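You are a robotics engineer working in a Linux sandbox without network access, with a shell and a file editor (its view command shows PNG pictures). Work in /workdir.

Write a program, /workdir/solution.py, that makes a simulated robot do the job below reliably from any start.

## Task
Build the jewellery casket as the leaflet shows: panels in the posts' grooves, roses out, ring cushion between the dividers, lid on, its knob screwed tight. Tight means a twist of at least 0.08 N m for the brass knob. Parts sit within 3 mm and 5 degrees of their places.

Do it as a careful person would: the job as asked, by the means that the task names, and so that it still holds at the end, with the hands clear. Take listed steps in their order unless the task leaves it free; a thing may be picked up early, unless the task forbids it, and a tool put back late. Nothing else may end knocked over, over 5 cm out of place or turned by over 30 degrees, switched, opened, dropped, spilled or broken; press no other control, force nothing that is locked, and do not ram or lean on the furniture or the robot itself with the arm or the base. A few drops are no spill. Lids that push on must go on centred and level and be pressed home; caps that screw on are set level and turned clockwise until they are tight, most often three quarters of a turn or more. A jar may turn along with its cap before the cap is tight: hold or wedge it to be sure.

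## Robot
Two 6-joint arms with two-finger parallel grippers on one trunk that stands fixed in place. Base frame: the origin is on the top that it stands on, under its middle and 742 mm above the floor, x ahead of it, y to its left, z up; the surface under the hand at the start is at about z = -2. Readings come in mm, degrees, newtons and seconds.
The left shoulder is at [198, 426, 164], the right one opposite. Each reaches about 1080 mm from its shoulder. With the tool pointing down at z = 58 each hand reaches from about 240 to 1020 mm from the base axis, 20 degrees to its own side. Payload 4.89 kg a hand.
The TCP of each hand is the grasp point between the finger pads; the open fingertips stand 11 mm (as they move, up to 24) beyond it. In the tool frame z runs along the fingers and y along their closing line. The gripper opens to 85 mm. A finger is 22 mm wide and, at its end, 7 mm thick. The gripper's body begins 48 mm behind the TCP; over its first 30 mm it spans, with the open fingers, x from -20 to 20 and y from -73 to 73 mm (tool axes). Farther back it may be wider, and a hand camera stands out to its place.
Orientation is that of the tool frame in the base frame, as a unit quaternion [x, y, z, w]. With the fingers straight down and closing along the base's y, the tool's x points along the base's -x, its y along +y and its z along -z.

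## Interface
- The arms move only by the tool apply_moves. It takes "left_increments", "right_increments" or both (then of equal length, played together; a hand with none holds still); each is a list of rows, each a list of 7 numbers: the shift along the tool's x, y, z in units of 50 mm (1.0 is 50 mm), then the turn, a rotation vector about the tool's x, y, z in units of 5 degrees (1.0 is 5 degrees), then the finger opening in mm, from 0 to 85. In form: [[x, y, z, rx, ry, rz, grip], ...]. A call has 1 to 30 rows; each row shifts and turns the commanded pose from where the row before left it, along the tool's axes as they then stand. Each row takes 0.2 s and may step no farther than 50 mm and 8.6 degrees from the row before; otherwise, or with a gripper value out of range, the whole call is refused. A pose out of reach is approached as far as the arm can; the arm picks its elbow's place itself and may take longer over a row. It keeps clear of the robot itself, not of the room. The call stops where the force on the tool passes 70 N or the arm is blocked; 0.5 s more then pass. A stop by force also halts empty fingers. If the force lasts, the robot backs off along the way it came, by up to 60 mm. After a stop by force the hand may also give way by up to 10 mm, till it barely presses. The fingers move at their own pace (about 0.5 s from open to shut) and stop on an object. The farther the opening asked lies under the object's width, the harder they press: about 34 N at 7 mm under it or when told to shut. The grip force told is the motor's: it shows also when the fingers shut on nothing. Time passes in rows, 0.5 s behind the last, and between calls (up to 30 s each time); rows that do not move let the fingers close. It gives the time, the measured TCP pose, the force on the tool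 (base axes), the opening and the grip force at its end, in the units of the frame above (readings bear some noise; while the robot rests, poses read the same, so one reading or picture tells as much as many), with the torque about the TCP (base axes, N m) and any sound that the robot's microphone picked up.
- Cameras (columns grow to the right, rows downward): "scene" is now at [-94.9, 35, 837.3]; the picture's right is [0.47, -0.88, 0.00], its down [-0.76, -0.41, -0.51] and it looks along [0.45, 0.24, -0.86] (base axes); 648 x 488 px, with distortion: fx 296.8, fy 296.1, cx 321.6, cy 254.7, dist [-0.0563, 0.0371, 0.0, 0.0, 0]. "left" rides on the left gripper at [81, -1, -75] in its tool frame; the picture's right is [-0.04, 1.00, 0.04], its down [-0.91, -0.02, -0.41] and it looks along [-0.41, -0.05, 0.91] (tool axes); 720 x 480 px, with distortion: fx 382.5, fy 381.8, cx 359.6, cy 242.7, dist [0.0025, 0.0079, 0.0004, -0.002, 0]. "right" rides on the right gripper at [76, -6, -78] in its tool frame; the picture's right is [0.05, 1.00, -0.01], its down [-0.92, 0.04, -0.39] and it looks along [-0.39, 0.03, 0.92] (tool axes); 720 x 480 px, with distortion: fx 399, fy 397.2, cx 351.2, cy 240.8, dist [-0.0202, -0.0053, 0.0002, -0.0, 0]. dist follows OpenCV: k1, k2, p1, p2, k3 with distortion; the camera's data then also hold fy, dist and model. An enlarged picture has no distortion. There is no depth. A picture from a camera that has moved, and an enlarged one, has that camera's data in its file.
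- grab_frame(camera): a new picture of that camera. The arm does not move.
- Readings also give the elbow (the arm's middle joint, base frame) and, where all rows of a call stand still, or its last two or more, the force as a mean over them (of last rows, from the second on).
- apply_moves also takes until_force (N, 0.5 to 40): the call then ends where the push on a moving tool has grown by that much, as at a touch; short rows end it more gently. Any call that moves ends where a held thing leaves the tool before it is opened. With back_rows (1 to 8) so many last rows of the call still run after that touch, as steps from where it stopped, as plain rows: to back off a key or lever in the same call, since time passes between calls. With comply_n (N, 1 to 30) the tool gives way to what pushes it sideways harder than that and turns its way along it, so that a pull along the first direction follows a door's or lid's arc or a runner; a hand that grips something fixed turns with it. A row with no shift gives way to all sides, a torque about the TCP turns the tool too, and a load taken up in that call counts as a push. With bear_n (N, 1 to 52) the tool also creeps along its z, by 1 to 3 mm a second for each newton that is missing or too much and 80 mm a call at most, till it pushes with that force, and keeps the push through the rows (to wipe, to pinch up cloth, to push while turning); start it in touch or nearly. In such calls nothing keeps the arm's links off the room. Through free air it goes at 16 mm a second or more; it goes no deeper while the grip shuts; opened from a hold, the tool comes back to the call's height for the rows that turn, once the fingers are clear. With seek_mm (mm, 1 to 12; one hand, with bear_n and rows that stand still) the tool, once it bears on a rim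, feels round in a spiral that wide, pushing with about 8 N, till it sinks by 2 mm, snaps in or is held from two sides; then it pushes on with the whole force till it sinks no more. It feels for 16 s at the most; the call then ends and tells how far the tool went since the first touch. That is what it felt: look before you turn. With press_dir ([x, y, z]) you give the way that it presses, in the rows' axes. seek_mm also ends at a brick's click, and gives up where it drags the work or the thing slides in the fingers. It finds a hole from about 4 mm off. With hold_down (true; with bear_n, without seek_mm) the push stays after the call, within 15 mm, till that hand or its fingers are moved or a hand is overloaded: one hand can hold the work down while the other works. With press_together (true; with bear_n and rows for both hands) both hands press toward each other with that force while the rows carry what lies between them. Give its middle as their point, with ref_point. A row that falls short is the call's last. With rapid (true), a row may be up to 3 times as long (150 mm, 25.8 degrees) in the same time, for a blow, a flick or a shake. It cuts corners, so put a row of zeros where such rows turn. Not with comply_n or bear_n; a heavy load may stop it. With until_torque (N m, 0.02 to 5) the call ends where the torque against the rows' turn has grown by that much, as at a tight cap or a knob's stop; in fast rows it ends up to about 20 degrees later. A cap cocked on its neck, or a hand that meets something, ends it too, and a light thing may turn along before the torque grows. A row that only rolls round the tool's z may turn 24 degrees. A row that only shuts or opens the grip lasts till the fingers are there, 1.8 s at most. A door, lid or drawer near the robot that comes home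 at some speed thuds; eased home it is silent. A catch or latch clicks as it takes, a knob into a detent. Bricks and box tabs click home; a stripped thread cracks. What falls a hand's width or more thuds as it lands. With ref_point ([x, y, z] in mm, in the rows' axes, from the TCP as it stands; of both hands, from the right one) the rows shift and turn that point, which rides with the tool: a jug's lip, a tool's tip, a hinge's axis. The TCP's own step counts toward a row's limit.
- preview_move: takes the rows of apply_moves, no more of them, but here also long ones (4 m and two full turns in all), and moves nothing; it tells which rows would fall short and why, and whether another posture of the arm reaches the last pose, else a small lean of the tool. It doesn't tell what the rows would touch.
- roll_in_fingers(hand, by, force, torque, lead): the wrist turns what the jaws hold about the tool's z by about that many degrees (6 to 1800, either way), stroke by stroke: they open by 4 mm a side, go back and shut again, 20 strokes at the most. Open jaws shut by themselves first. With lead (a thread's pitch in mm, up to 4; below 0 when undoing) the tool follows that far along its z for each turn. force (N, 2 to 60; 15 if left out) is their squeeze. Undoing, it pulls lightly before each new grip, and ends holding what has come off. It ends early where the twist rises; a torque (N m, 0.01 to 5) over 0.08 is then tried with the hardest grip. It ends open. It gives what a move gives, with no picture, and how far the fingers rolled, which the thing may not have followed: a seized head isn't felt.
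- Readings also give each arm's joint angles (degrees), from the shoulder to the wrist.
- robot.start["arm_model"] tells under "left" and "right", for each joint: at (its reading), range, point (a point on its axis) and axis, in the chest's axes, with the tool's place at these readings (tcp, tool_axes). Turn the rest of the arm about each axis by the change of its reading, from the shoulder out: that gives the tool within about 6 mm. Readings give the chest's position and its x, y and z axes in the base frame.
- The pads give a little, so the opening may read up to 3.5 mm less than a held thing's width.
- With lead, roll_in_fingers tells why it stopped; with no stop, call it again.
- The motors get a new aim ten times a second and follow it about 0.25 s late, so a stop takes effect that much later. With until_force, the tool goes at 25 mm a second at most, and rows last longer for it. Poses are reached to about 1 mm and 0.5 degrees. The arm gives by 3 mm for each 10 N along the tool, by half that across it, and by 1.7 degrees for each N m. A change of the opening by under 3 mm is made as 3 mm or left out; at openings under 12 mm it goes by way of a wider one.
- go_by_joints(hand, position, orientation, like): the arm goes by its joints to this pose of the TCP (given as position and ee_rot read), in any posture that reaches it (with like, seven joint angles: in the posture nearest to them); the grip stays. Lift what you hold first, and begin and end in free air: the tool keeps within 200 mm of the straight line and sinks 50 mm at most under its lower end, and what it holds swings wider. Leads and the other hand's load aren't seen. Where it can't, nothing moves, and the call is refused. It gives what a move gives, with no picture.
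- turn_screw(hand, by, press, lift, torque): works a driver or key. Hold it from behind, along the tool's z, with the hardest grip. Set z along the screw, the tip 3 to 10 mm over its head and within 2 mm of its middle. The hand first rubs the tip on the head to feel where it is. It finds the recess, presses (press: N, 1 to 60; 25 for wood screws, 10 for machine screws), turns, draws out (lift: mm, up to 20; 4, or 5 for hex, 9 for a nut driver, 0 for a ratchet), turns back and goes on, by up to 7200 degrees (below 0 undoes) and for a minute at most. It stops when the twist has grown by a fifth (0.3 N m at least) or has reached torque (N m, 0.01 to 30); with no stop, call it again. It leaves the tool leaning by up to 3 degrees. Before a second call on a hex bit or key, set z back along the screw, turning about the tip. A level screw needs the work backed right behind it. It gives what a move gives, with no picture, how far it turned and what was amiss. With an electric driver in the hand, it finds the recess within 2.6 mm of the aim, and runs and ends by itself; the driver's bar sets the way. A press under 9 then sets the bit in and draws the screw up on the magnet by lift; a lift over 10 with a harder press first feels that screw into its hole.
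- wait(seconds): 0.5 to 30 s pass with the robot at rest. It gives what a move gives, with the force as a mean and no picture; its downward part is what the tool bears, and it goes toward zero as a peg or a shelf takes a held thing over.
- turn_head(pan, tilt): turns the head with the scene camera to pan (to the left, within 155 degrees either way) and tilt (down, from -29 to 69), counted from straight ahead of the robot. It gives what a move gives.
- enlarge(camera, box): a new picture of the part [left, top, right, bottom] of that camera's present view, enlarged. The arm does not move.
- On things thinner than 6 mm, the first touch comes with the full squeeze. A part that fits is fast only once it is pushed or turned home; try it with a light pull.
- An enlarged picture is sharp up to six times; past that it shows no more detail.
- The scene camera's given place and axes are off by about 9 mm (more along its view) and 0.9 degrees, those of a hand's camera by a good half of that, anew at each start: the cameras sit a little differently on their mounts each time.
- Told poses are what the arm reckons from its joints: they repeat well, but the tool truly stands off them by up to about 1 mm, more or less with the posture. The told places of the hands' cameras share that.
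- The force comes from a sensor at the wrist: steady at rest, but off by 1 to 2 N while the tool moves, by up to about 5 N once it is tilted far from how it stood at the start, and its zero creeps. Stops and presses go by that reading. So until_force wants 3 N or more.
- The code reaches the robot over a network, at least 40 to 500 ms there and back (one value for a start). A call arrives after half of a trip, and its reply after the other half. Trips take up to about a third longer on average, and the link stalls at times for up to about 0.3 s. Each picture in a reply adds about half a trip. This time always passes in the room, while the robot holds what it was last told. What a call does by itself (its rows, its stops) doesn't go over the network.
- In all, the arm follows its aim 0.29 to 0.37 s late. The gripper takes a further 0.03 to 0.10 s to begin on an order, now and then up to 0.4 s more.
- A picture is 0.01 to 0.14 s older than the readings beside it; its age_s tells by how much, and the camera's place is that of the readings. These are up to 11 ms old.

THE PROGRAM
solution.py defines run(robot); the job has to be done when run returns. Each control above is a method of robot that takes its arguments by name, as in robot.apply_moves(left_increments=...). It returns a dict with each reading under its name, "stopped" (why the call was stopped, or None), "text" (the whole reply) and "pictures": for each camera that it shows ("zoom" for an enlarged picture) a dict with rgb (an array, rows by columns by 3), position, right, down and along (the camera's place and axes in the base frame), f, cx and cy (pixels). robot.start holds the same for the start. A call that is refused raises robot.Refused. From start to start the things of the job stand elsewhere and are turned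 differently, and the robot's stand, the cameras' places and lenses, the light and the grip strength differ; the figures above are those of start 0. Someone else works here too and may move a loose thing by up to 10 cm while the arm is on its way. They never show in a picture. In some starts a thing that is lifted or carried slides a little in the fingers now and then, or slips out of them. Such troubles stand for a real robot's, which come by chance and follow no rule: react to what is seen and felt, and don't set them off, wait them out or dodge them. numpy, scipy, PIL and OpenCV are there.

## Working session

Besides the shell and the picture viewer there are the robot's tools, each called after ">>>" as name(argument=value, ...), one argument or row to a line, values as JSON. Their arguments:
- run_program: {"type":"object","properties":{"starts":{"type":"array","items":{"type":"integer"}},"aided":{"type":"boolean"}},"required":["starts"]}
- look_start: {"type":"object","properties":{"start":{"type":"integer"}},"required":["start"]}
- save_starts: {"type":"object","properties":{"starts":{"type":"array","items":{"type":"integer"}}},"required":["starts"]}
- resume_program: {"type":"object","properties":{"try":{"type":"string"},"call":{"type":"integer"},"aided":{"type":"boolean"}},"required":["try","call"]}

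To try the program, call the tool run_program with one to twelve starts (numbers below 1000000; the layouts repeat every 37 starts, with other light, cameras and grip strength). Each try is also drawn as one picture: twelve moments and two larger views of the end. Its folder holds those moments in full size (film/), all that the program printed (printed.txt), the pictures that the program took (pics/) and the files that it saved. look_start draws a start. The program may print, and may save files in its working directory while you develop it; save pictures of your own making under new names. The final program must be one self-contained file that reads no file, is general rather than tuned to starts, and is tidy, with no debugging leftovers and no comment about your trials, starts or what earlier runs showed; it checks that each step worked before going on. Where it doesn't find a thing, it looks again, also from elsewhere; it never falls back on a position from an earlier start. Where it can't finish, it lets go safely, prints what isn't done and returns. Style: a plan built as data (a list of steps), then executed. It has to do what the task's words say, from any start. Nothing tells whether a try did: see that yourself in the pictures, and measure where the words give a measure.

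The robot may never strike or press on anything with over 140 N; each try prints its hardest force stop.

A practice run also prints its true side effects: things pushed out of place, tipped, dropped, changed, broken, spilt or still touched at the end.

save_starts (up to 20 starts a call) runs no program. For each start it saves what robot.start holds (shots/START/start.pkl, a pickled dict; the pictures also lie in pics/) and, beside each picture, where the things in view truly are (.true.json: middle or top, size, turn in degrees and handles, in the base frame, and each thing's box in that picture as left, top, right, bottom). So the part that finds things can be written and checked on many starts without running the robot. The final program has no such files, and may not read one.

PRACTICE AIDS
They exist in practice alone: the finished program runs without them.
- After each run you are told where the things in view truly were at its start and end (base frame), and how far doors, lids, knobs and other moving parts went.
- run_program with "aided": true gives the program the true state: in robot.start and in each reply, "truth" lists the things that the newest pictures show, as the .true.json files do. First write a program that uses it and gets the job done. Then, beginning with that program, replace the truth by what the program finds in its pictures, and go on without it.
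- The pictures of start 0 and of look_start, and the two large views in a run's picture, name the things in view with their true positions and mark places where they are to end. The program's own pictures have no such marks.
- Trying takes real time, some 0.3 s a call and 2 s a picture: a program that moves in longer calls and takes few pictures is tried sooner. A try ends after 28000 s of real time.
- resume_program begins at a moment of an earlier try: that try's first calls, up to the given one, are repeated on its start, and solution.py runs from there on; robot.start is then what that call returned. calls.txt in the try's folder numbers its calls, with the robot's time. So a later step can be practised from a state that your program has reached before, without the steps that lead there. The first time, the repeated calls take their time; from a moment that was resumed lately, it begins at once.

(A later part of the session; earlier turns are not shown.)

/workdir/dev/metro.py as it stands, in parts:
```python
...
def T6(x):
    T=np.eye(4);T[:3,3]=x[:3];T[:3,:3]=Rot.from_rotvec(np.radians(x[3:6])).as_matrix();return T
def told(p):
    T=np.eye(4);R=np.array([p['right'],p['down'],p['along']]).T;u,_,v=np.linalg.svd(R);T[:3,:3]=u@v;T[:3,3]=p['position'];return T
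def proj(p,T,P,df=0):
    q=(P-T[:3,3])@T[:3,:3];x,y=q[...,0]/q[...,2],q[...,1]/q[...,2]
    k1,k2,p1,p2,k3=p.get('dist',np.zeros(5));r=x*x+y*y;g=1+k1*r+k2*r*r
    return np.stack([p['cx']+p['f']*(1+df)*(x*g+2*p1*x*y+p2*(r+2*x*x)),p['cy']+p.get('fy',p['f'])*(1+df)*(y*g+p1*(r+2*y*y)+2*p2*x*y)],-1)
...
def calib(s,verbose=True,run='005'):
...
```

```bash
cd /workdir && cat > dev/metro2.py <<'E'
import sys;sys.path.insert(0,'dev')
from metro import *
from scipy.ndimage import gaussian_filter1d
from scipy.signal import find_peaks
import json
log,tr,x=calib(0,False);D=T6(x[8:14])
log4=pickle.load(open('runs/004_start0/log.pkl','rb'))
def load(n):
    p=json.load(open(f'runs/003_start0/pics/{n}.json'));p={k:np.array(v) if isinstance(v,list) else v for k,v in p.items()};p['rgb']=cv2.imread(f'runs/003_start0/pics/{n}.png')[:,:,::-1].copy();return p
def rect(p,F,xs,ys,z):
    X,Y=np.meshgrid(xs,ys);P=np.stack([X,Y,X*0+z],-1)@F[:3,:3].T+F[:3,3]
    return cv2.remap(p['rgb'],proj(p,told(p)@D,P).astype(np.float32),None,cv2.INTER_CUBIC)
def prof(p,F,z,xr=None,yr=None,ax=0,thr=.25):
    xs=np.arange(*xr,.1);ys=np.arange(*yr,.1);im=np.log(rect(p,F,xs,ys,z).astype(float).mean(ax)+8)
    g=np.linalg.norm(gaussian_filter1d(im,1.5,axis=0,order=1),axis=1)*10;k,_=find_peaks(g,height=thr,prominence=thr/2)
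    c=(np.linalg.inv(F)@told(p)@D)[:3,3]
    print('cam',c.round(0),'xy'[ax],[(round(float((xs,ys)[ax][i]),2),round(float(g[i]),1)) for i in k])
if __name__=='__main__':
  F=T6([425,321,0,0,0,51])
  V=[e[2] for e in log if e[0]=='plinth']+[e[2] for e in log4 if e[0]=='cal'][1:10]
  print('sockets, z=27')
  for p in V[:5]: prof(p,F,27,(-105,105),(48.5,51.5),0)
  for p in V[:5]: prof(p,F,27,(75,80),(-78,78),1)
  print('pads z=31')
  for p in V[:5]: prof(p,F,31,(-80,80),(-5,5),0,.12)
  for p in V[:5]: prof(p,F,31,(-5,5),(-55,55),1,.12)
  ims=[rect(log4[16][2],T6([342,489,0,0,0,52]),np.arange(-15,15,.05),np.arange(15,-15,-.05),69)]
  ims.append(rect(load('014_zoom'),F,np.arange(-92,-62,.05),np.arange(62,32,-.05),27))
  ims.append(rect(log4[13][2],F,np.arange(-92,-62,.05),np.arange(-32,-62,-.05),27))
  out=np.hstack(ims)[:,:,::-1].copy(); out=(255*(out/255)**.7).astype(np.uint8)
  out[::100,::4]=255;out[::4,::100]=255
  cv2.imwrite('view/a.png',out)
  Fp=T6([342,489,0,0,0,52])
  for yr in ((-7,-5),(-1,1),(6,8)): prof(log4[16][2],Fp,69,(-14,14),yr,0)
  for xr in ((-7,-5),(-1,1),(6,8)): prof(log4[16][2],Fp,69,xr,(-14,14),1)
E
python3 dev/metro2.py
```

```text
sockets, z=27
cam [ -1.  99. 204.] x [(-95.5, 1.2), (-94.1, 0.4), (-84.1, 1.8), (-81.3, 0.6), (-78.3, 0.3), (-73.3, 2.2), (-71.7, 0.4), (73.4, 1.4), (76.0, 0.5), (79.3, 1.1), (80.8, 0.9), (81.6, 0.6), (82.9, 0.5), (84.3, 2.1), (95.6, 0.4)]
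cam [-77. 124. 176.] x [(-96.3, 1.5), (-95.1, 0.9), (-84.6, 2.0), (-82.6, 0.3), (-79.5, 0.4), (-78.8, 0.5), (-78.0, 0.5), (-77.2, 0.4), (-75.7, 0.3), (-75.0, 0.3), (-74.2, 3.2), (-72.8, 0.6), (63.0, 4.2)]
cam [ 75. 124. 178.] x [(-100.0, 4.3), (-94.5, 1.2), (-83.4, 2.0), (-79.3, 0.4), (-74.6, 0.5), (-73.9, 0.3), (-72.5, 3.4), (-70.7, 0.4), (-65.6, 0.3), (74.4, 2.8), (75.7, 0.7), (80.4, 0.4), (82.2, 0.5), (84.6, 1.9), (86.5, 0.3), (97.2, 0.4)]
cam [ 74.   3. 217.] x [(-95.1, 0.4), (-83.2, 1.6), (-80.3, 0.3), (-76.0, 0.3), (-74.4, 0.5), (-73.3, 2.1), (74.1, 1.0), (81.9, 0.4), (85.3, 1.5), (96.6, 0.7), (97.4, 0.6), (102.5, 8.6)]
cam [-74.  -0. 216.] x [(-99.0, 7.1), (-97.0, 0.7), (-96.3, 1.8), (-84.4, 1.3), (-83.3, 0.4), (-81.4, 0.3), (-75.1, 0.3), (-73.8, 1.4), (73.5, 2.2), (74.9, 0.3), (76.8, 0.4), (83.4, 1.7)]
cam [ -1.  99. 204.] y [(-67.3, 0.4), (-56.3, 1.4), (-54.4, 0.3), (-51.3, 0.3), (-49.3, 0.3), (-46.1, 1.8), (45.7, 1.1), (47.3, 0.6), (49.5, 0.4), (56.7, 2.0), (67.9, 0.7), (72.8, 0.5)]
cam [-77. 124. 176.] y [(-67.4, 0.3), (-58.1, 0.3), (-55.9, 0.4), (-53.5, 0.4), (-49.9, 0.3), (-46.9, 0.4), (-45.7, 1.8), (7.9, 0.4), (12.7, 0.6)]
cam [ 75. 124. 178.] y [(-67.0, 0.4), (-56.1, 1.3), (-53.5, 0.3), (-47.5, 0.7), (-46.3, 2.1), (45.9, 1.7), (47.9, 0.3), (52.2, 0.3), (54.4, 0.4), (56.9, 2.1), (68.1, 0.7), (72.1, 0.3), (73.5, 0.6), (74.6, 0.3), (75.8, 0.5)]
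cam [ 74.   3. 217.] y [(-68.9, 0.6), (-57.7, 1.5), (-54.1, 0.4), (-46.4, 1.5), (44.4, 0.5), (51.1, 0.7), (52.8, 0.5), (54.5, 0.4), (56.2, 1.8), (67.3, 0.6)]
cam [-74.  -0. 216.] y [(-68.4, 0.3), (-57.7, 1.2), (-55.2, 1.1), (-51.5, 0.4), (-50.4, 0.5), (-48.1, 0.4), (-46.8, 2.2), (45.2, 2.4), (46.5, 0.5), (48.6, 0.4), (50.0, 0.4), (51.2, 0.5), (52.4, 0.6), (53.3, 0.6), (55.9, 1.8), (67.1, 0.3)]
pads z=31
cam [ -1.  99. 204.] x [(-69.8, 0.9), (-68.4, 0.2), (-23.5, 1.3), (-20.0, 2.0), (19.8, 1.9), (22.0, 0.3), (23.7, 1.5), (69.9, 1.2), (72.3, 0.1), (74.3, 0.1)]
cam [-77. 124. 176.] x [(-70.1, 1.4), (-68.7, 0.3), (-23.9, 2.1), (-21.2, 1.0), (-19.4, 1.3), (2.6, 1.3), (11.8, 0.2), (14.3, 0.2), (19.9, 0.3), (24.4, 0.8), (70.2, 1.3), (73.3, 0.1), (77.7, 2.6)]
cam [ 75. 124. 178.] x [(-69.9, 0.8), (-24.6, 0.9), (-20.0, 0.9), (-17.1, 0.1), (-8.6, 0.2), (-7.1, 0.2), (-0.8, 1.3), (19.1, 1.1), (21.3, 0.9), (22.4, 0.3), (23.8, 2.3), (69.8, 1.2), (71.5, 0.2), (73.0, 0.2)]
cam [ 74.   3. 217.] x [(-70.0, 0.5), (-24.3, 1.0), (-21.7, 0.6), (-20.4, 2.0), (19.4, 1.0), (22.2, 0.2), (23.9, 1.5), (69.8, 0.7), (71.6, 0.2)]
cam [-74.  -0. 216.] x [(-73.9, 0.1), (-70.0, 1.3), (-68.8, 0.4), (-24.0, 1.6), (-21.0, 1.1), (-19.6, 0.7), (19.9, 1.7), (21.6, 0.6), (24.1, 1.1), (69.8, 0.6)]
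cam [ -1.  99. 204.] y [(-49.3, 0.7), (47.5, 0.7), (49.0, 0.4), (50.4, 0.1), (51.7, 0.2), (53.1, 0.2)]
cam [-77. 124. 176.] y [(-49.4, 0.7), (5.4, 0.1), (47.8, 0.8), (49.7, 0.3), (51.8, 0.2)]
cam [ 75. 124. 178.] y [(-50.0, 0.6), (4.9, 0.4), (47.3, 0.9), (49.9, 0.2), (52.0, 0.2)]
cam [ 74.   3. 217.] y [(-48.8, 0.7), (47.8, 0.5)]
cam [-74.  -0. 216.] y [(-52.2, 0.1), (-49.0, 0.9), (47.7, 0.5), (50.7, 0.1)]
cam [ -1.  74. 165.] x [(-8.4, 2.6), (9.4, 3.6)]
cam [ -1.  74. 165.] x [(-9.8, 2.9), (-9.4, 0.9), (-8.5, 4.2), (4.5, 0.6), (5.0, 3.7), (7.4, 0.7), (8.8, 3.4)]
cam [ -1.  74. 165.] x [(-9.7, 3.7), (-9.2, 0.8), (-8.5, 3.8), (-2.5, 0.7), (-2.0, 1.3), (-1.7, 1.2), (2.6, 0.9), (2.8, 1.0), (3.2, 1.4), (9.3, 2.3)]
cam [ -1.  74. 165.] y [(-9.6, 2.8), (7.6, 0.7), (8.4, 0.3), (13.8, 1.5)]
cam [ -1.  74. 165.] y [(-9.6, 2.9), (3.2, 0.7), (3.5, 0.7), (13.8, 5.6)]
cam [ -1.  74. 165.] y [(-9.5, 3.1), (-3.8, 0.4), (-3.2, 1.8), (-0.6, 0.3), (1.8, 3.8), (7.7, 1.0), (8.1, 0.5), (13.7, 8.6)]
```

View /workdir/view/a.png

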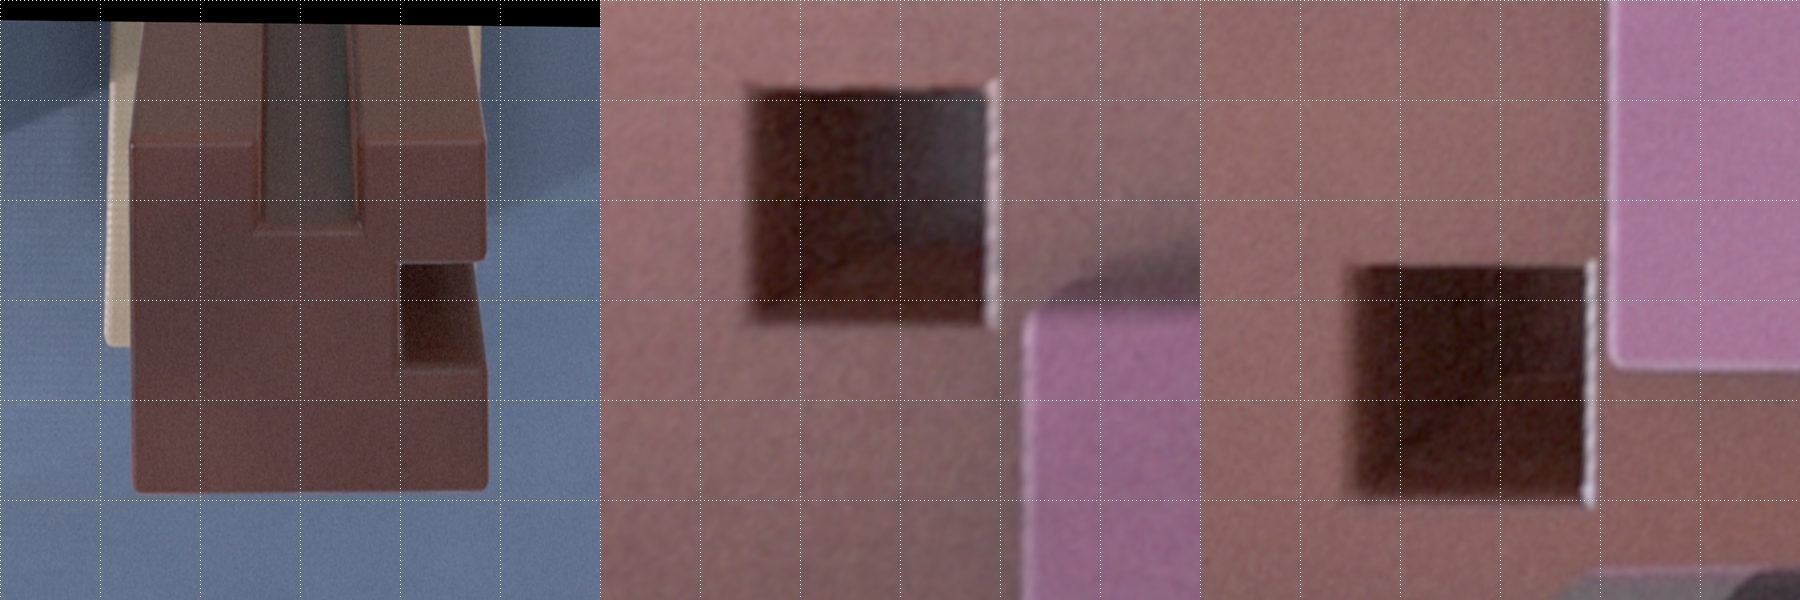

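```bash
cd /workdir && mkdir -p src && cat > src/10_geometry.py <<'E'
"""Builds the jewellery casket as its leaflet shows.

The hand camera is first calibrated on the lid's inlay. The parts are then found in a survey of
the work board, measured closely by fitting their edges, and put in place one by one under
force guard. PLAN lists the steps; each is checked by touch and by sight before the next.
Lengths are in mm, angles in degrees, poses are 4 x 4 matrices in the base frame.
"""
import itertools
from dataclasses import dataclass

import cv2
import numpy as np
from scipy import ndimage
from scipy.optimize import least_squares
from scipy.spatial.transform import Rotation

X, Y, Z = np.eye(3)
SQUARE = np.array([[1.0, 1.0], [-1.0, 1.0], [-1.0, -1.0], [1.0, -1.0]])
CUBE = np.array(list(itertools.product((-1.0, 1.0), repeat=3)))


class Trouble(Exception):
    """A step did not go as it should; the step is tried anew after a fresh look."""


# ---------------------------------------------------------------------------- geometry

def shift(x=0.0, y=0.0, z=0.0):
    pose = np.eye(4)
    pose[:3, 3] = x, y, z
    return pose


def turn(axis, degrees=1.0):
    pose = np.eye(4)
    pose[:3, :3] = cv2.Rodrigues(np.radians(np.asarray(axis, float) * degrees))[0]
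    return pose


def motion(six):
    """The pose for a shift and a rotation vector."""
    return shift(*six[:3]) @ turn(six[3:6])


def six_of(pose):
    return np.r_[pose[:3, 3], Rotation.from_matrix(pose[:3, :3]).as_rotvec(degrees=True)]


def frame(origin, z_axis, x_hint):
    """The pose at origin with this z axis, and its x axis as near to x_hint as can be."""
    z_axis = unit(z_axis)
    y_axis = unit(np.cross(z_axis, x_hint))
    pose = shift(*origin)
    pose[:3, :3] = np.column_stack([np.cross(y_axis, z_axis), y_axis, z_axis])
    return pose


def inverse(pose):
    back = np.eye(4)
    back[:3, :3] = pose[:3, :3].T
    back[:3, 3] = -pose[:3, 3] @ pose[:3, :3]
    return back


def carry(pose, points):
    return np.asarray(points, float) @ pose[:3, :3].T + pose[:3, 3]


def length(vectors):
    return np.linalg.norm(vectors, axis=-1)


def unit(vectors):
    vectors = np.asarray(vectors, float)
    return vectors / np.maximum(length(vectors), 1e-9)[..., None]


def dot(a, b):
    return (a * b).sum(-1)


def heading(vector):
    return np.degrees(np.arctan2(vector[1], vector[0]))


def angle_between(a, b):
    return np.degrees(np.arccos(np.clip(dot(unit(a), unit(b)), -1, 1)))


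def wrapped(degrees):
    return (degrees + 180) % 360 - 180


def apart(a, b):
    """Distance and angle between two poses."""
    six = six_of(inverse(a) @ b)
    return length(six[:3]), length(six[3:])


def raised(pose, height):
    return shift(z=height) @ pose


def pointing_down(position, yaw):
    """The tool pose with the fingers straight down and the tool's x at this heading."""
    return shift(*position) @ turn(Z, yaw) @ turn(X, 180)


@dataclass
class Box:
    pose: np.ndarray
    half: np.ndarray

    @staticmethod
    def between(a, b):
        a, b = np.asarray(a, float), np.asarray(b, float)
        return Box(shift(*(a + b) / 2), np.abs(b - a) / 2)

    def moved(self, pose):
        return Box(pose @ self.pose, self.half)

    def grown(self, margin):
        return Box(self.pose, self.half + margin)

    def corners(self):
        return carry(self.pose, CUBE * self.half)

    def skin(self, step):
        """Points spread over the surface."""
        axes = [np.linspace(-1, 1, int(np.ceil(2 * half / step)) + 1) for half in self.half]
        grid = np.stack(np.meshgrid(*axes), -1).reshape(-1, 3)
        return carry(self.pose, grid[np.abs(grid).max(1) > 0.999] * self.half)

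    def distance(self, points):
        """Distance of points from the surface, below zero inside."""
        out = np.abs(carry(inverse(self.pose), points)) - self.half
        return length(np.maximum(out, 0)) + np.minimum(out.max(-1), 0)

    def hides(self, eye, points):
        """Which of the points have this box between them and the eye."""
        back = inverse(self.pose)
        eye = carry(back, eye)
        rays = carry(back, points) - eye
        rays[rays == 0] = 1e-9
        low, high = (-self.half - eye) / rays, (self.half - eye) / rays
        enter, leave = np.minimum(low, high).max(-1), np.maximum(low, high).min(-1)
        return (enter < leave) & (enter < 1) & (leave > 0)


def clearance(points, boxes, enough=15.0):
    """The least distance of the points from the boxes, capped at enough."""
    middle = (points.min(0) + points.max(0)) / 2
    radius = length(points - middle).max()
    near = [box for box in boxes if box.distance(middle) < radius + enough]
    return min([enough] + [box.distance(points).min() for box in near])
E
cat > src/20_kit.py <<'E'
# ---------------------------------------------------------------------------- the kit
# The parts' proportions; the kit's true size is measured as one scale factor.
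# Each part's frame lies in the middle of its foot, z up as it stands in the casket.

SIZE = {
    "plinth": (199.0, 143.0, 24.0),
    "post": (17.8, 17.8, 61.8),
    "long panel": (148.0, 3.7, 49.2),
    "short panel": (92.7, 3.7, 49.2),
    "divider": (97.3, 3.7, 34.0),
    "cushion": (36.8, 95.2, 29.7),
    "lid": (190.8, 135.3, 13.9),
    "knob": (23.8, 23.8, 25.7),
}
PANELS = ("long panel", "short panel")
BOARDS = PANELS + ("divider",)
TENON, TENON_LENGTH = 10.2, 12.3
GROOVE, GROOVE_DEPTH = 5.1, 4.4
DECK, DECK_SIZE = 18.3, (192.6, 137.0)
SOCKET, SOCKET_AT = 11.0, (79.6, 51.8)
PAD_EDGES, PAD_HALF_WIDTH = (19.6, 24.3, 70.0), 48.6
LID_PLUG, INLAY, STUD, STUD_LENGTH = 5.9, (169.44, 59.98), 4.8, 7.9
LID_REST = 9.9
KNOB_CAP, KNOB_BAND, KNOB_FOOT = 17.0, (12.0, 22.5), 15.5

ANY, DARKER, PALER = range(3)    # how the picture changes outward across an edge


class Shape:
    """A part as solid boxes and as points along its edges."""

    def __init__(self, scale):
        self.scale = scale
        self.boxes = []
        self.edges = np.zeros((0, 17))

    def box(self, a, b):
        self.boxes.append(Box.between(np.multiply(a, self.scale), np.multiply(b, self.scale)))

    def edge(self, a, b, face, other, radius, step, change=ANY, outward=None):
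        """An edge from a to b between two faces with these normals, rounded by radius."""
        a, b = np.asarray(a, float), np.asarray(b, float)
        span = length(b - a)
        trim = min(radius + 0.8, span / 2) / span
        at = np.linspace(trim, 1 - trim, int(np.ceil(span * (1 - 2 * trim) / step)) + 1)
        outward = other if outward is None else outward
        rest = np.r_[unit(b - a), face, other, outward, radius * self.scale, change]
        rows = [np.r_[(a + (b - a) * t) * self.scale, rest] for t in at]
        self.edges = np.vstack([self.edges, rows])

    def rim(self, corners, z, face, radius, step, change=ANY, flat=False):
        """The edges round a level polygon; what lies left of its run is inside."""
        for a, b in zip(corners, np.roll(corners, -1, 0)):
            side = unit([b[1] - a[1], a[0] - b[0], 0])
            self.edge([*a, z], [*b, z], face, face if flat else side, radius, step, change, side)

    def prism(self, corners, low, high, radius, step):
        corners = np.asarray(corners, float)
        self.rim(corners, high, Z, radius, step)
        self.rim(corners, low, -Z, radius, step)
        runs = np.roll(corners, -1, 0) - corners
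        sides = unit(np.c_[runs[:, 1], -runs[:, 0], np.zeros(len(runs))])
        for corner, before, after in zip(corners, np.roll(sides, 1, 0), sides):
            if np.cross(before, after)[2] > 0:
                self.edge([*corner, low], [*corner, high], before, after, radius, 2 * step)

    def block(self, width, depth, low, high, radius, step):
        self.box((-width / 2, -depth / 2, low), (width / 2, depth / 2, high))
        self.prism(SQUARE * (width / 2, depth / 2), low, high, radius, step)

    def ring(self, diameter, z, upper, lower):
        """A circular edge between two faces whose normals rise by these angles."""
        for degrees in range(0, 360, 10):
            out, along = turn(Z, degrees)[:3, :2].T
            faces = [out * np.cos(rise) + Z * np.sin(rise) for rise in np.radians([upper, lower])]
            point = out * diameter / 2 + Z * z
            self.edge(point - along / 2, point + along / 2, *faces, 0, 1)


def post_shape(shape):
    """The grooves open toward +x and +y."""
    half, top = SIZE["post"][0] / 2, SIZE["post"][2]
    lip, floor = GROOVE / 2, half - GROOVE_DEPTH
    shape.prism([(-half, -half), (half, -half), (half, -lip), (floor, -lip), (floor, lip),
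                 (half, lip), (half, half), (lip, half), (lip, floor), (-lip, floor),
                 (-lip, half), (-half, half)], TENON_LENGTH, top, 0.4, 1.5)
    for a, b in (((-half, -half), (floor, floor)), ((-half, -half), (half, -lip)),
                 ((-half, -half), (-lip, half)), ((lip, lip), (half, half))):
        shape.box((*a, TENON_LENGTH), (*b, top))
    shape.block(TENON, TENON, 0, TENON_LENGTH + 1, 0.8, 1.5)


def plinth_shape(shape):
    width, depth, top = SIZE["plinth"]
    deck = np.divide(DECK_SIZE, 2)
    shape.box((-width / 2, -depth / 2, 0), (width / 2, depth / 2, 5))
    shape.box((*-deck, 0), (*deck, DECK))
    shape.rim(SQUARE * deck, DECK, Z, 0.5, 8)
    for corner in SQUARE:
        shape.rim(corner * SOCKET_AT + SQUARE[::-1] * SOCKET / 2, DECK, Z, 0.4, 2, DARKER)
    inner, near, far = PAD_EDGES
    for a, b in ((-far, -near), (-inner, inner), (near, far)):
        shape.box((a, -PAD_HALF_WIDTH, DECK), (b, PAD_HALF_WIDTH, top))
        shape.rim(SQUARE * ((b - a) / 2, PAD_HALF_WIDTH) + ((a + b) / 2, 0), top, Z, 1.0, 4, PALER)


def lid_shape(shape):
    width, depth, top = SIZE["lid"]
    shape.block(width, depth, LID_PLUG, top, 2.0, 8)
    plug = np.subtract(SOCKET_AT, 3)
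    shape.box((*-plug, 0), (*plug, LID_PLUG))
    shape.box((-STUD / 2, -STUD / 2, top), (STUD / 2, STUD / 2, top + STUD_LENGTH))
    shape.rim(SQUARE * INLAY / 2, top, Z, 0, 2, DARKER, flat=True)


def knob_shape(shape):
    across, _, top = SIZE["knob"]
    for diameter, low, high in ((across, *KNOB_BAND), (KNOB_CAP, KNOB_BAND[1], top),
                                (KNOB_FOOT, 0, KNOB_BAND[0])):
        for x, y in np.multiply(((0.46, 0.19), (0.35, 0.35), (0.19, 0.46)), diameter):
            shape.box((-x, -y, low), (x, y, high))
    shape.ring(KNOB_CAP, top, 90, 45)
    shape.ring(across, KNOB_BAND[1], 45, 0)
    shape.ring(across, KNOB_BAND[0], 0, -60)
    shape.ring(KNOB_FOOT, 0, 0, -90)


def shape_of(kind, scale):
    shape = Shape(scale)
    special = {"post": post_shape, "plinth": plinth_shape, "lid": lid_shape, "knob": knob_shape}
    if kind in special:
        special[kind](shape)
    else:
        width, depth, top = SIZE[kind]
        shape.block(width, depth, 0, top, 4.0 if kind == "cushion" else 0.4, 3)
    return shape


def seats_of(kind, scale):
    """The places of a kind of part on the plinth, each as the list of poses that are right for it.

    A panel's roses face its +y."""
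    x, y = np.multiply(SOCKET_AT, scale)
    deck, walls = DECK * scale, (DECK + SIZE["post"][2] - TENON_LENGTH) * scale
    if kind == "post":
        return [[shift(i * x, j * y, deck - TENON_LENGTH * scale) @ turn(Z, 180 + 90 * n)]
                for n, (i, j) in enumerate(SQUARE)]
    if kind == "long panel":
        return [[turn(Z, yaw) @ shift(0, y, deck)] for yaw in (0, 180)]
    if kind == "short panel":
        return [[turn(Z, yaw) @ shift(0, x, deck)] for yaw in (90, 270)]
    slot = (PAD_EDGES[0] + PAD_EDGES[1]) / 2 * scale
    spots = {"divider": [shift(-slot, 0, deck) @ turn(Z, 90), shift(slot, 0, deck) @ turn(Z, 90)],
             "cushion": [shift(z=SIZE["plinth"][2] * scale)],
             "lid": [shift(z=walls - LID_PLUG * scale)],
             "knob": [shift(z=walls + (SIZE["lid"][2] - LID_PLUG) * scale)]}[kind]
    return [[spot @ turn(Z, yaw) for yaw in range(0, 360, 30 if kind == "knob" else 180)]
            for spot in spots]


@dataclass(eq=False)
class Part:
    kind: str
    shape: Shape
    pose: np.ndarray

    @property
    def size(self):
        return np.multiply(SIZE[self.kind], self.shape.scale)

    @property
    def middle(self):
        return carry(self.pose, Z * self.size[2] / 2)

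    @property
    def top(self):
        return carry(self.pose, Z * self.size[2])

    @property
    def tilt(self):
        return angle_between(self.pose[:3, 2], Z)

    def at(self, pose):
        return Part(self.kind, self.shape, pose)

    def boxes(self):
        return [box.moved(self.pose) for box in self.shape.boxes]

    def hull(self):
        return Box(self.pose @ shift(z=self.size[2] / 2), self.size / 2)


# ---------------------------------------------------------------------------- the gripper

def tip_reach(opening):
    """How far the fingertips stand beyond the TCP: the fingers swing on 57 mm links."""
    return np.sqrt(57.0 ** 2 - (opening / 2 - 5.5) ** 2) - 33.0


def finger_boxes(opening):
    tip, gap = tip_reach(opening), opening / 2
    pieces = ((11, 0, 7, 0, 38), (8, 7, 13, 6, 45), (19, 3, 36, 40, 75))
    return [Box.between((-half, side * (gap + inner), tip - start), (half, side * (gap + outer), tip - end))
            for half, inner, outer, start, end in pieces for side in (-1, 1)]


HAND_BOXES = [Box.between((-20, -73, -78), (20, 73, -48)),      # links
              Box.between((-45, -55, -290), (45, 55, -75)),     # body and wrist
              Box.between((45, -35, -115), (108, 35, -62))]     # camera
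E
cat > src/30_vision.py <<'E'
# ---------------------------------------------------------------------------- pictures

class View:
    """A hand camera's picture, with the hand's pose and opening at that moment."""

    def __init__(self, picture, lens, opening):
        self.lens, self.opening = lens, opening
        self.rgb = np.asarray(picture["rgb"])
        self.size = np.array(self.rgb.shape[1::-1])
        self.told = frame(picture["position"], picture["along"], picture["right"])
        self.focal = np.array([picture["f"], picture.get("fy") or picture["f"]], float)
        self.centre = np.array([picture["cx"], picture["cy"]], float)
        self.dist = np.array(picture.get("dist", np.zeros(5)), float)
        self.matrix = np.array([[self.focal[0], 0, self.centre[0]],
                                [0, self.focal[1], self.centre[1]], [0, 0, 1]])

    @property
    def pose(self):
        return self.told @ self.lens.correction

    @property
    def eye(self):
        return self.pose[:3, 3]

    @property
    def tool(self):
        return self.told @ inverse(self.lens.mount)

    def fingers(self):
        return [box.moved(self.tool) for box in finger_boxes(self.opening)]

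    def project(self, points, pose=None):
        local = carry(inverse(self.pose if pose is None else pose), points)
        depth = np.maximum(local[..., 2], 1.0)
        x, y = np.clip(local[..., 0] / depth, -9, 9), np.clip(local[..., 1] / depth, -9, 9)
        k1, k2, p1, p2, k3 = self.dist
        r2 = np.minimum(x * x + y * y, 2.2)
        gain = 1 + r2 * (k1 + r2 * (k2 + r2 * k3))
        bent = [x * gain + 2 * p1 * x * y + p2 * (r2 + 2 * x * x),
                y * gain + 2 * p2 * x * y + p1 * (r2 + 2 * y * y)]
        return np.stack(bent, -1) * self.focal + self.centre

    def on_level(self, pixels, z):
        """Where the rays through these pixels meet the level plane at z."""
        pixels = np.asarray(pixels, float).reshape(-1, 1, 2)
        flat = cv2.undistortPoints(pixels, self.matrix, self.dist)[:, 0]
        rays = np.c_[flat, np.ones(len(flat))] @ self.pose[:3, :3].T
        return self.eye + rays * (z - self.eye[2]) / rays[:, 2:]

    def frames(self, points, border=4):
        pixels = self.project(points)
        return ((pixels > border) & (pixels < self.size - 1 - border)).all(-1)

    def shows(self, points, boxes=()):
        """Which points are in the picture and hidden neither by the fingers nor by the boxes."""
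        seen, eye = self.frames(points), self.eye
        for box in [finger.grown(np.array([1.0, 0.3, 1.0])) for finger in self.fingers()] + list(boxes):
            if seen.any():
                seen[seen] = ~box.hides(eye, points[seen])
        return seen

    def colours(self, points):
        """The picture's colours at an array of points."""
        pixels = self.project(points).astype(np.float32)
        rows = pixels.reshape(len(pixels), -1, 2)
        found = cv2.remap(self.rgb, rows, None, cv2.INTER_LINEAR, borderMode=cv2.BORDER_REPLICATE)
        return found.reshape(*pixels.shape[:-1], 3).astype(np.float32)

    def covered(self, boxes):
        """The mask of the pixels that these boxes cover."""
        mask = np.zeros(self.rgb.shape[:2], np.uint8)
        for box in boxes:
            cv2.fillConvexPoly(mask, cv2.convexHull(np.round(self.project(box.corners())).astype(np.int32)), 1)
        return mask > 0

    def tones(self):
        return tones_of(cv2.GaussianBlur(self.rgb.astype(np.float32), (0, 0), 0.8))


def tones_of(rgb):
    """Brightness, redness and blueness, as logarithms: shade changes only the first."""
    red, green, blue = np.moveaxis(np.log(rgb + 10.0), -1, 0)
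    return np.stack([(red + green + blue) / 3, red - green, blue - green], -1)


@dataclass
class Lens:
    """Where a hand camera is told to sit on the tool, and how it truly stands off that."""
    mount: np.ndarray
    correction: np.ndarray


# ---------------------------------------------------------------------------- edge fitting

def outline(part, view, others):
    """The part's edge points that the view shows, with the direction along and across each."""
    edges, rotation = part.shape.edges, part.pose[:3, :3].T
    points = carry(part.pose, edges[:, :3])
    along, face, other, outward = (edges[:, i:i + 3] @ rotation for i in (3, 6, 9, 12))
    radius, change = edges[:, 15:16], edges[:, 16]
    sight = unit(view.eye - points)
    across = unit(np.cross(along, sight))
    front, other_front = dot(face, sight) > 0, dot(other, sight) > 0
    crease = (front & other_front)[:, None]
    across *= np.where(dot(across, np.where(crease, outward, face + other)) < 0, -1, 1)[:, None]
    keep = (front | other_front) & (np.abs(dot(along, sight)) < 0.97)
    keep &= ~crease[:, 0] | (radius[:, 0] < 0.9)
    blockers = [box.grown(-0.1) for box in part.boxes()] + list(others)
    keep[keep] = view.shows((points + 0.5 * sight)[keep], blockers)
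    points = points + radius * (np.where(crease, unit(face + other), across) - face - other)
    return points[keep], along[keep], across[keep], change[keep]


class Profiles:
    """How sharply one picture changes on short lines across a part's expected edges."""

    def __init__(self, part, view, others, reach):
        self.points, along, self.across, change = outline(part, view, others)
        self.count = len(self.points)
        if not self.count:
            return
        self.pixel = np.median((self.points - view.eye) @ view.pose[:3, 2]) / view.focal[0]
        self.step = max(self.pixel / 2, 0.06)
        steps = int(np.ceil(reach / self.step)) + 6
        self.offsets = np.arange(-steps, steps + 1) * self.step
        lines = self.points[:, None] + self.across[:, None] * self.offsets[:, None]
        spread = np.linspace(-1, 1, 5)[:, None] * max(0.7, 1.5 * self.pixel)
        tones = tones_of(view.colours(lines[:, :, None] + along[:, None, None] * spread).mean(2))
        slope = ndimage.gaussian_filter1d(tones, 1.5, axis=1, order=1) * 6
        self.strength = np.select([change[:, None] == DARKER, change[:, None] == PALER],
                                  [-slope[..., 0], -slope[..., 0] - 1.5 * slope[..., 2]],
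                                  length(slope * (1.0, 1.6, 1.0)))

    def peaks(self, expected, window):
        """The offset and strength of the best edge near the expected offset on each line."""
        s = self.strength
        crest = (s[:, 1:-1] >= s[:, :-2]) & (s[:, 1:-1] > s[:, 2:]) & (s[:, 1:-1] > 0.06)
        nearness = np.exp(-0.5 * ((self.offsets[1:-1] - expected[:, None]) / max(window, self.pixel)) ** 2)
        best = (crest * np.minimum(s[:, 1:-1], 0.7) * nearness).argmax(1)
        rows = np.arange(self.count)
        before, peak, after = s[rows, best], s[rows, best + 1], s[rows, best + 2]
        between = np.clip((before - after) / (2 * (before - 2 * peak + after) - 1e-9), -0.5, 0.5)
        return self.offsets[best + 1] + between * self.step, peak * crest[rows, best]

    def expected(self, change):
        return dot(carry(change, self.points) - self.points, self.across)

    def agreement(self, change):
        """For each line, how clear an edge lies just where the moved part would have it: 0 to 1."""
        expected = self.expected(change)
        found, strength = self.peaks(expected, 0.4)
        miss = (found - expected) / max(0.3, 0.7 * self.pixel)
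        return np.clip(strength / 0.2, 0, 1) * np.exp(-0.5 * miss ** 2)


@dataclass
class Fit:
    pose: np.ndarray
    score: float      # the share of the expected edges that the pictures bear out
    count: int        # how many edge points were in view


def fit_edges(part, views, others, slack, windows=(1.5, 0.8, 0.4), anchor=None):
    """Moves the part's pose till its edges lie on those in the views.

    slack tells how far the pose may be off the anchor, as six_of does, about the part's middle."""
    to_middle = shift(z=part.size[2] / 2)
    anchor = (part.pose if anchor is None else anchor) @ to_middle
    stiffness = np.diag(1 / np.square(slack))
    lines, change = [], np.eye(4)
    for window in windows:
        part = part.at(change @ part.pose)
        lines = [Profiles(part, view, others, 2 * window) for view in views]
        lines = [line for line in lines if line.count]
        if not lines:
            return Fit(part.pose, 0.0, 0)
        start = middle = part.pose @ to_middle
        change = np.eye(4)
        for narrowing in (1.0, 1.0, 0.7, 0.5, 0.4):
            normal, pull = stiffness.copy(), -stiffness @ six_of(inverse(anchor) @ middle)
            for line in lines:
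                expected = line.expected(change)
                found, strength = line.peaks(expected, window * max(narrowing, 0.7))
                noise = np.hypot(0.1, 0.4 * line.pixel)
                miss = found - expected
                weight = np.clip(strength / 0.4, 0, 1) ** 2 / (4 * noise ** 2)
                weight /= (1 + (miss / max(window * narrowing, 2 * noise)) ** 2) ** 2
                across = line.across @ middle[:3, :3]
                rows = np.c_[across, np.radians(np.cross(carry(inverse(start), line.points), across))]
                normal += rows.T @ (rows * weight[:, None])
                pull += rows.T @ (miss * weight)
            middle = middle @ motion(np.linalg.solve(normal, pull))
            change = middle @ inverse(start)
    agreement = np.concatenate([line.agreement(change) for line in lines])
    return Fit(change @ part.pose, float(agreement.mean()), len(agreement))
E
cat > dev/common.py <<'E'
import sys,glob,pickle,types,json,time
sys.path.insert(0,'/workdir/dev')
import numpy as np,cv2
np.set_printoptions(suppress=True,precision=2,linewidth=170)
S=types.ModuleType('sol');sys.modules['sol']=S
for f in sorted(glob.glob('/workdir/src/[0-9]*.py')): exec(compile(open(f).read(),f,'exec'),S.__dict__)
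def draw(view,parts,others=(),crop=None,zoom=1,fing=False,gamma=.8):
    im=(255*(view.rgb[:,:,::-1]/255.)**gamma).astype(np.uint8)
    o=np.zeros(2)
    if crop is not None:
        px=view.project(np.vstack([p.hull().corners() for p in parts]));c=(px.min(0)+px.max(0))/2;h=max((px.max(0)-px.min(0)).max()/2*1.25,20)
        zoom=crop/(2*h);o=c-h;im=cv2.warpAffine(im,np.array([[zoom,0,-o[0]*zoom],[0,zoom,-o[1]*zoom]]),(crop,crop),flags=cv2.INTER_CUBIC)
    else: im=cv2.warpAffine(im,np.array([[zoom,0,0],[0,zoom,0.]]),(int(720*zoom),int(480*zoom)),flags=cv2.INTER_CUBIC)
    for p in parts:
        oth=list(others)+[b for q in parts if q is not p for b in q.boxes()]
        pts=S.outline(p,view,oth)[0]
        for q in (view.project(pts)-o)*zoom: cv2.circle(im,tuple(np.round(q*16).astype(int).tolist()),8,(0,255,0),-1,cv2.LINE_AA,4)
    if fing:
        for b in view.fingers(): cv2.polylines(im,[cv2.convexHull(np.round((view.project(b.corners())-o)*zoom).astype(np.int32))],True,(0,255,255),1)
    return im
def tile(ims,n,out='/workdir/view/a.png'):
    h=max(i.shape[0] for i in ims);w=max(i.shape[1] for i in ims)
    ims=[np.pad(i if i.ndim==3 else np.dstack([i]*3),((0,h-i.shape[0]),(0,w-i.shape[1]),(0,0))) for i in ims]
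    while len(ims)%n: ims.append(ims[0]*0)
    cv2.imwrite(out,np.vstack([np.hstack(ims[i:i+n]) for i in range(0,len(ims),n)]))
NAMES={'corner post':'post','long rose panel':'long panel','short rose panel':'short panel','divider':'divider','ring cushion':'cushion','casket lid':'lid','brass knob':'knob','casket plinth':'plinth'}
E
cat > dev/metro3.py <<'E'
from common import *
import metro
data={}
for s in (0,7,26):
    log,tr,x=metro.calib(s,False)
    T=np.eye(4);T[:3,:3]=log[0][4];T[:3,3]=log[0][3]
    lens=S.Lens(S.inverse(T)@metro.told(log[0][2]),metro.T6(x[8:14]));k=x[6]/169.44
    V=[(e[0],S.View(e[2],lens,e[5])) for e in log]
    if s==0: V+=[('x'+e[0],S.View(e[2],lens,e[5])) for e in pickle.load(open('runs/004_start0/log.pkl','rb')) if e[0] in('cal','plz','posttop','prepost','preknob','prelid')]
    parts=[S.Part(NAMES[t['name']],S.shape_of(NAMES[t['name']],k),S.shift(*t['centre'][:2],t['foot_top_z'][0])@S.turn(S.Z,t['yaw'])) for t in pickle.load(open(f'runs/005_start{s}/truth.pkl','rb')) if t['name'] in NAMES and t['tilt']<5]
    data[s]=(V,parts,k)
if __name__=='__main__':
  for s in (0,7):
    V,parts,k=data[s];print(s,k)
    views=[v for t,v in V if t!='over']
    for p in parts:
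        oth=[b for q in parts if q is not p for b in q.boxes()];t=time.time()
        fs=[S.fit_edges(p.at(p.pose@S.turn(S.Z,a)),views,oth,[3,3,3,2,2,5]) for a in ((0,90,180,270) if p.kind=='post' else (0,))]
        f=max(fs,key=lambda f:f.score)
        print(p.kind,p.pose[:3,3],f.pose[:3,3]-p.pose[:3,3],S.six_of(S.inverse(p.pose)@f.pose)[3:],[round(f.score,2) for f in fs],f.count,round(time.time()-t,1));p.pose=f.pose
  V,parts,k=data[0];D={t:v for t,v in V}
  tile([draw(D[t],parts,fing=True,zoom=1.3) for t in ('xprepost','xpreknob','xcal')]+[draw(V[23][1],parts,fing=True,zoom=1.3)],2)
E
python3 dev/metro3.py
```

```text
0 1.00000209603801
post [342. 489.   7.] [ 0.37 -0.6   0.18] [ 0.24  0.47 -0.19] [0.59, 0.52, 0.44, 0.5] 1587 1.0
post [330. 432.   8.] [0.14 0.08 0.46] [ 0.41 -0.23 -0.6 ] [0.59, 0.52, 0.43, 0.49] 2040 1.2
post [297. 392.   8.] [ 0.25 -0.25  0.31] [-0.16 -0.23 -0.9 ] [0.62, 0.53, 0.49, 0.58] 1712 1.1
post [265. 352.   8.] [-0.74 -0.1   0.25] [-0.27  0.24 -0.17] [0.58, 0.54, 0.47, 0.52] 2059 1.0
long panel [597. 463.   7.] [ 0.3  -0.03  1.29] [ 0.35 -0.09  0.41] [0.61] 1707 0.2
long panel [646. 444.   7.] [ 0.54 -0.12  1.66] [ 0.4  -0.11  0.33] [0.62] 1220 0.2
short panel [496. 534.   7.] [ 0.43 -0.16  0.73] [-0.04 -0.02  0.08] [0.63] 1143 0.2
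short panel [457. 583.   7.] [ 0.78 -1.14  1.01] [-0.24 -0.46 -0.44] [0.61] 665 0.1
divider [557. 508.   7.] [0.18 0.04 0.95] [-0.45  0.03 -0.47] [0.58] 1226 0.2
divider [486. 566.   7.] [0.3  0.13 0.74] [ 0.18 -0.07 -0.34] [0.61] 863 0.2
cushion [197. 246.   7.] [-0.56 -0.71  0.64] [-1.23  0.29  0.4 ] [0.58] 1111 0.2
lid [303. 126.  17.] [ 0.41 -1.1  -0.  ] [-0.16  0.14 -0.32] [0.79] 6907 0.7
knob [158. 167.   7.] [-0.3  -0.63  0.81] [ 1.13 -0.04 -0.16] [0.61] 1028 0.2
plinth [425. 321.   7.] [ 0.22 -0.48  0.47] [-0.04  0.16 -0.28] [0.7] 8288 0.8
7 0.94453992063038
post [422. 438.   7.] [-0.11  0.72  0.38] [-0.03  0.2   3.88] [0.48, 0.39, 0.36, 0.44] 1406 0.7
post [413. 396.   8.] [ 1.3   0.09 -0.18] [-0.01  0.5   2.61] [0.48, 0.41, 0.37, 0.44] 1935 0.9
post [283. 312.   7.] [1.84 0.84 0.3 ] [-0.25 -0.34 -0.89] [0.5, 0.44, 0.35, 0.41] 967 0.6
long panel [665. 413.   7.] [-1.4  -1.49  0.18] [-0.15  1.16  0.01] [0.4] 1547 0.2
long panel [693. 404.   7.] [-0.76 -0.63  0.29] [ 0.65  0.59 -0.59] [0.46] 1234 0.2
short panel [617. 478.   7.] [ 1.02 -0.11  0.21] [ 1.04 -0.45 -0.14] [0.48] 1123 0.2
short panel [647. 430.   7.] [-1.28 -2.02  0.15] [ 0.31  2.06 -0.48] [0.4] 1187 0.2
divider [546. 544.   7.] [ 0.74 -0.39  0.63] [-0.34  0.82 -0.32] [0.5] 812 0.1
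divider [574. 506.   7.] [ 0.31 -0.58  0.87] [-0.32  0.63  0.34] [0.44] 1090 0.2
cushion [257. 223.   7.] [ 0.51  0.85 -1.04] [-1.44  0.4  -0.34] [0.55] 768 0.1
lid [375.  98.  16.] [-0.63  0.03 -0.49] [ 0.2  -0.16 -1.  ] [0.73] 4862 0.4
knob [225. 147.   7.] [-0.39  2.12  0.12] [ 0.14 -1.13 -0.03] [0.52] 819 0.1
plinth [491. 281.   7.] [-0.04  0.07 -0.16] [-0.26 -0.34  0.09] [0.42] 5268 0.5
```

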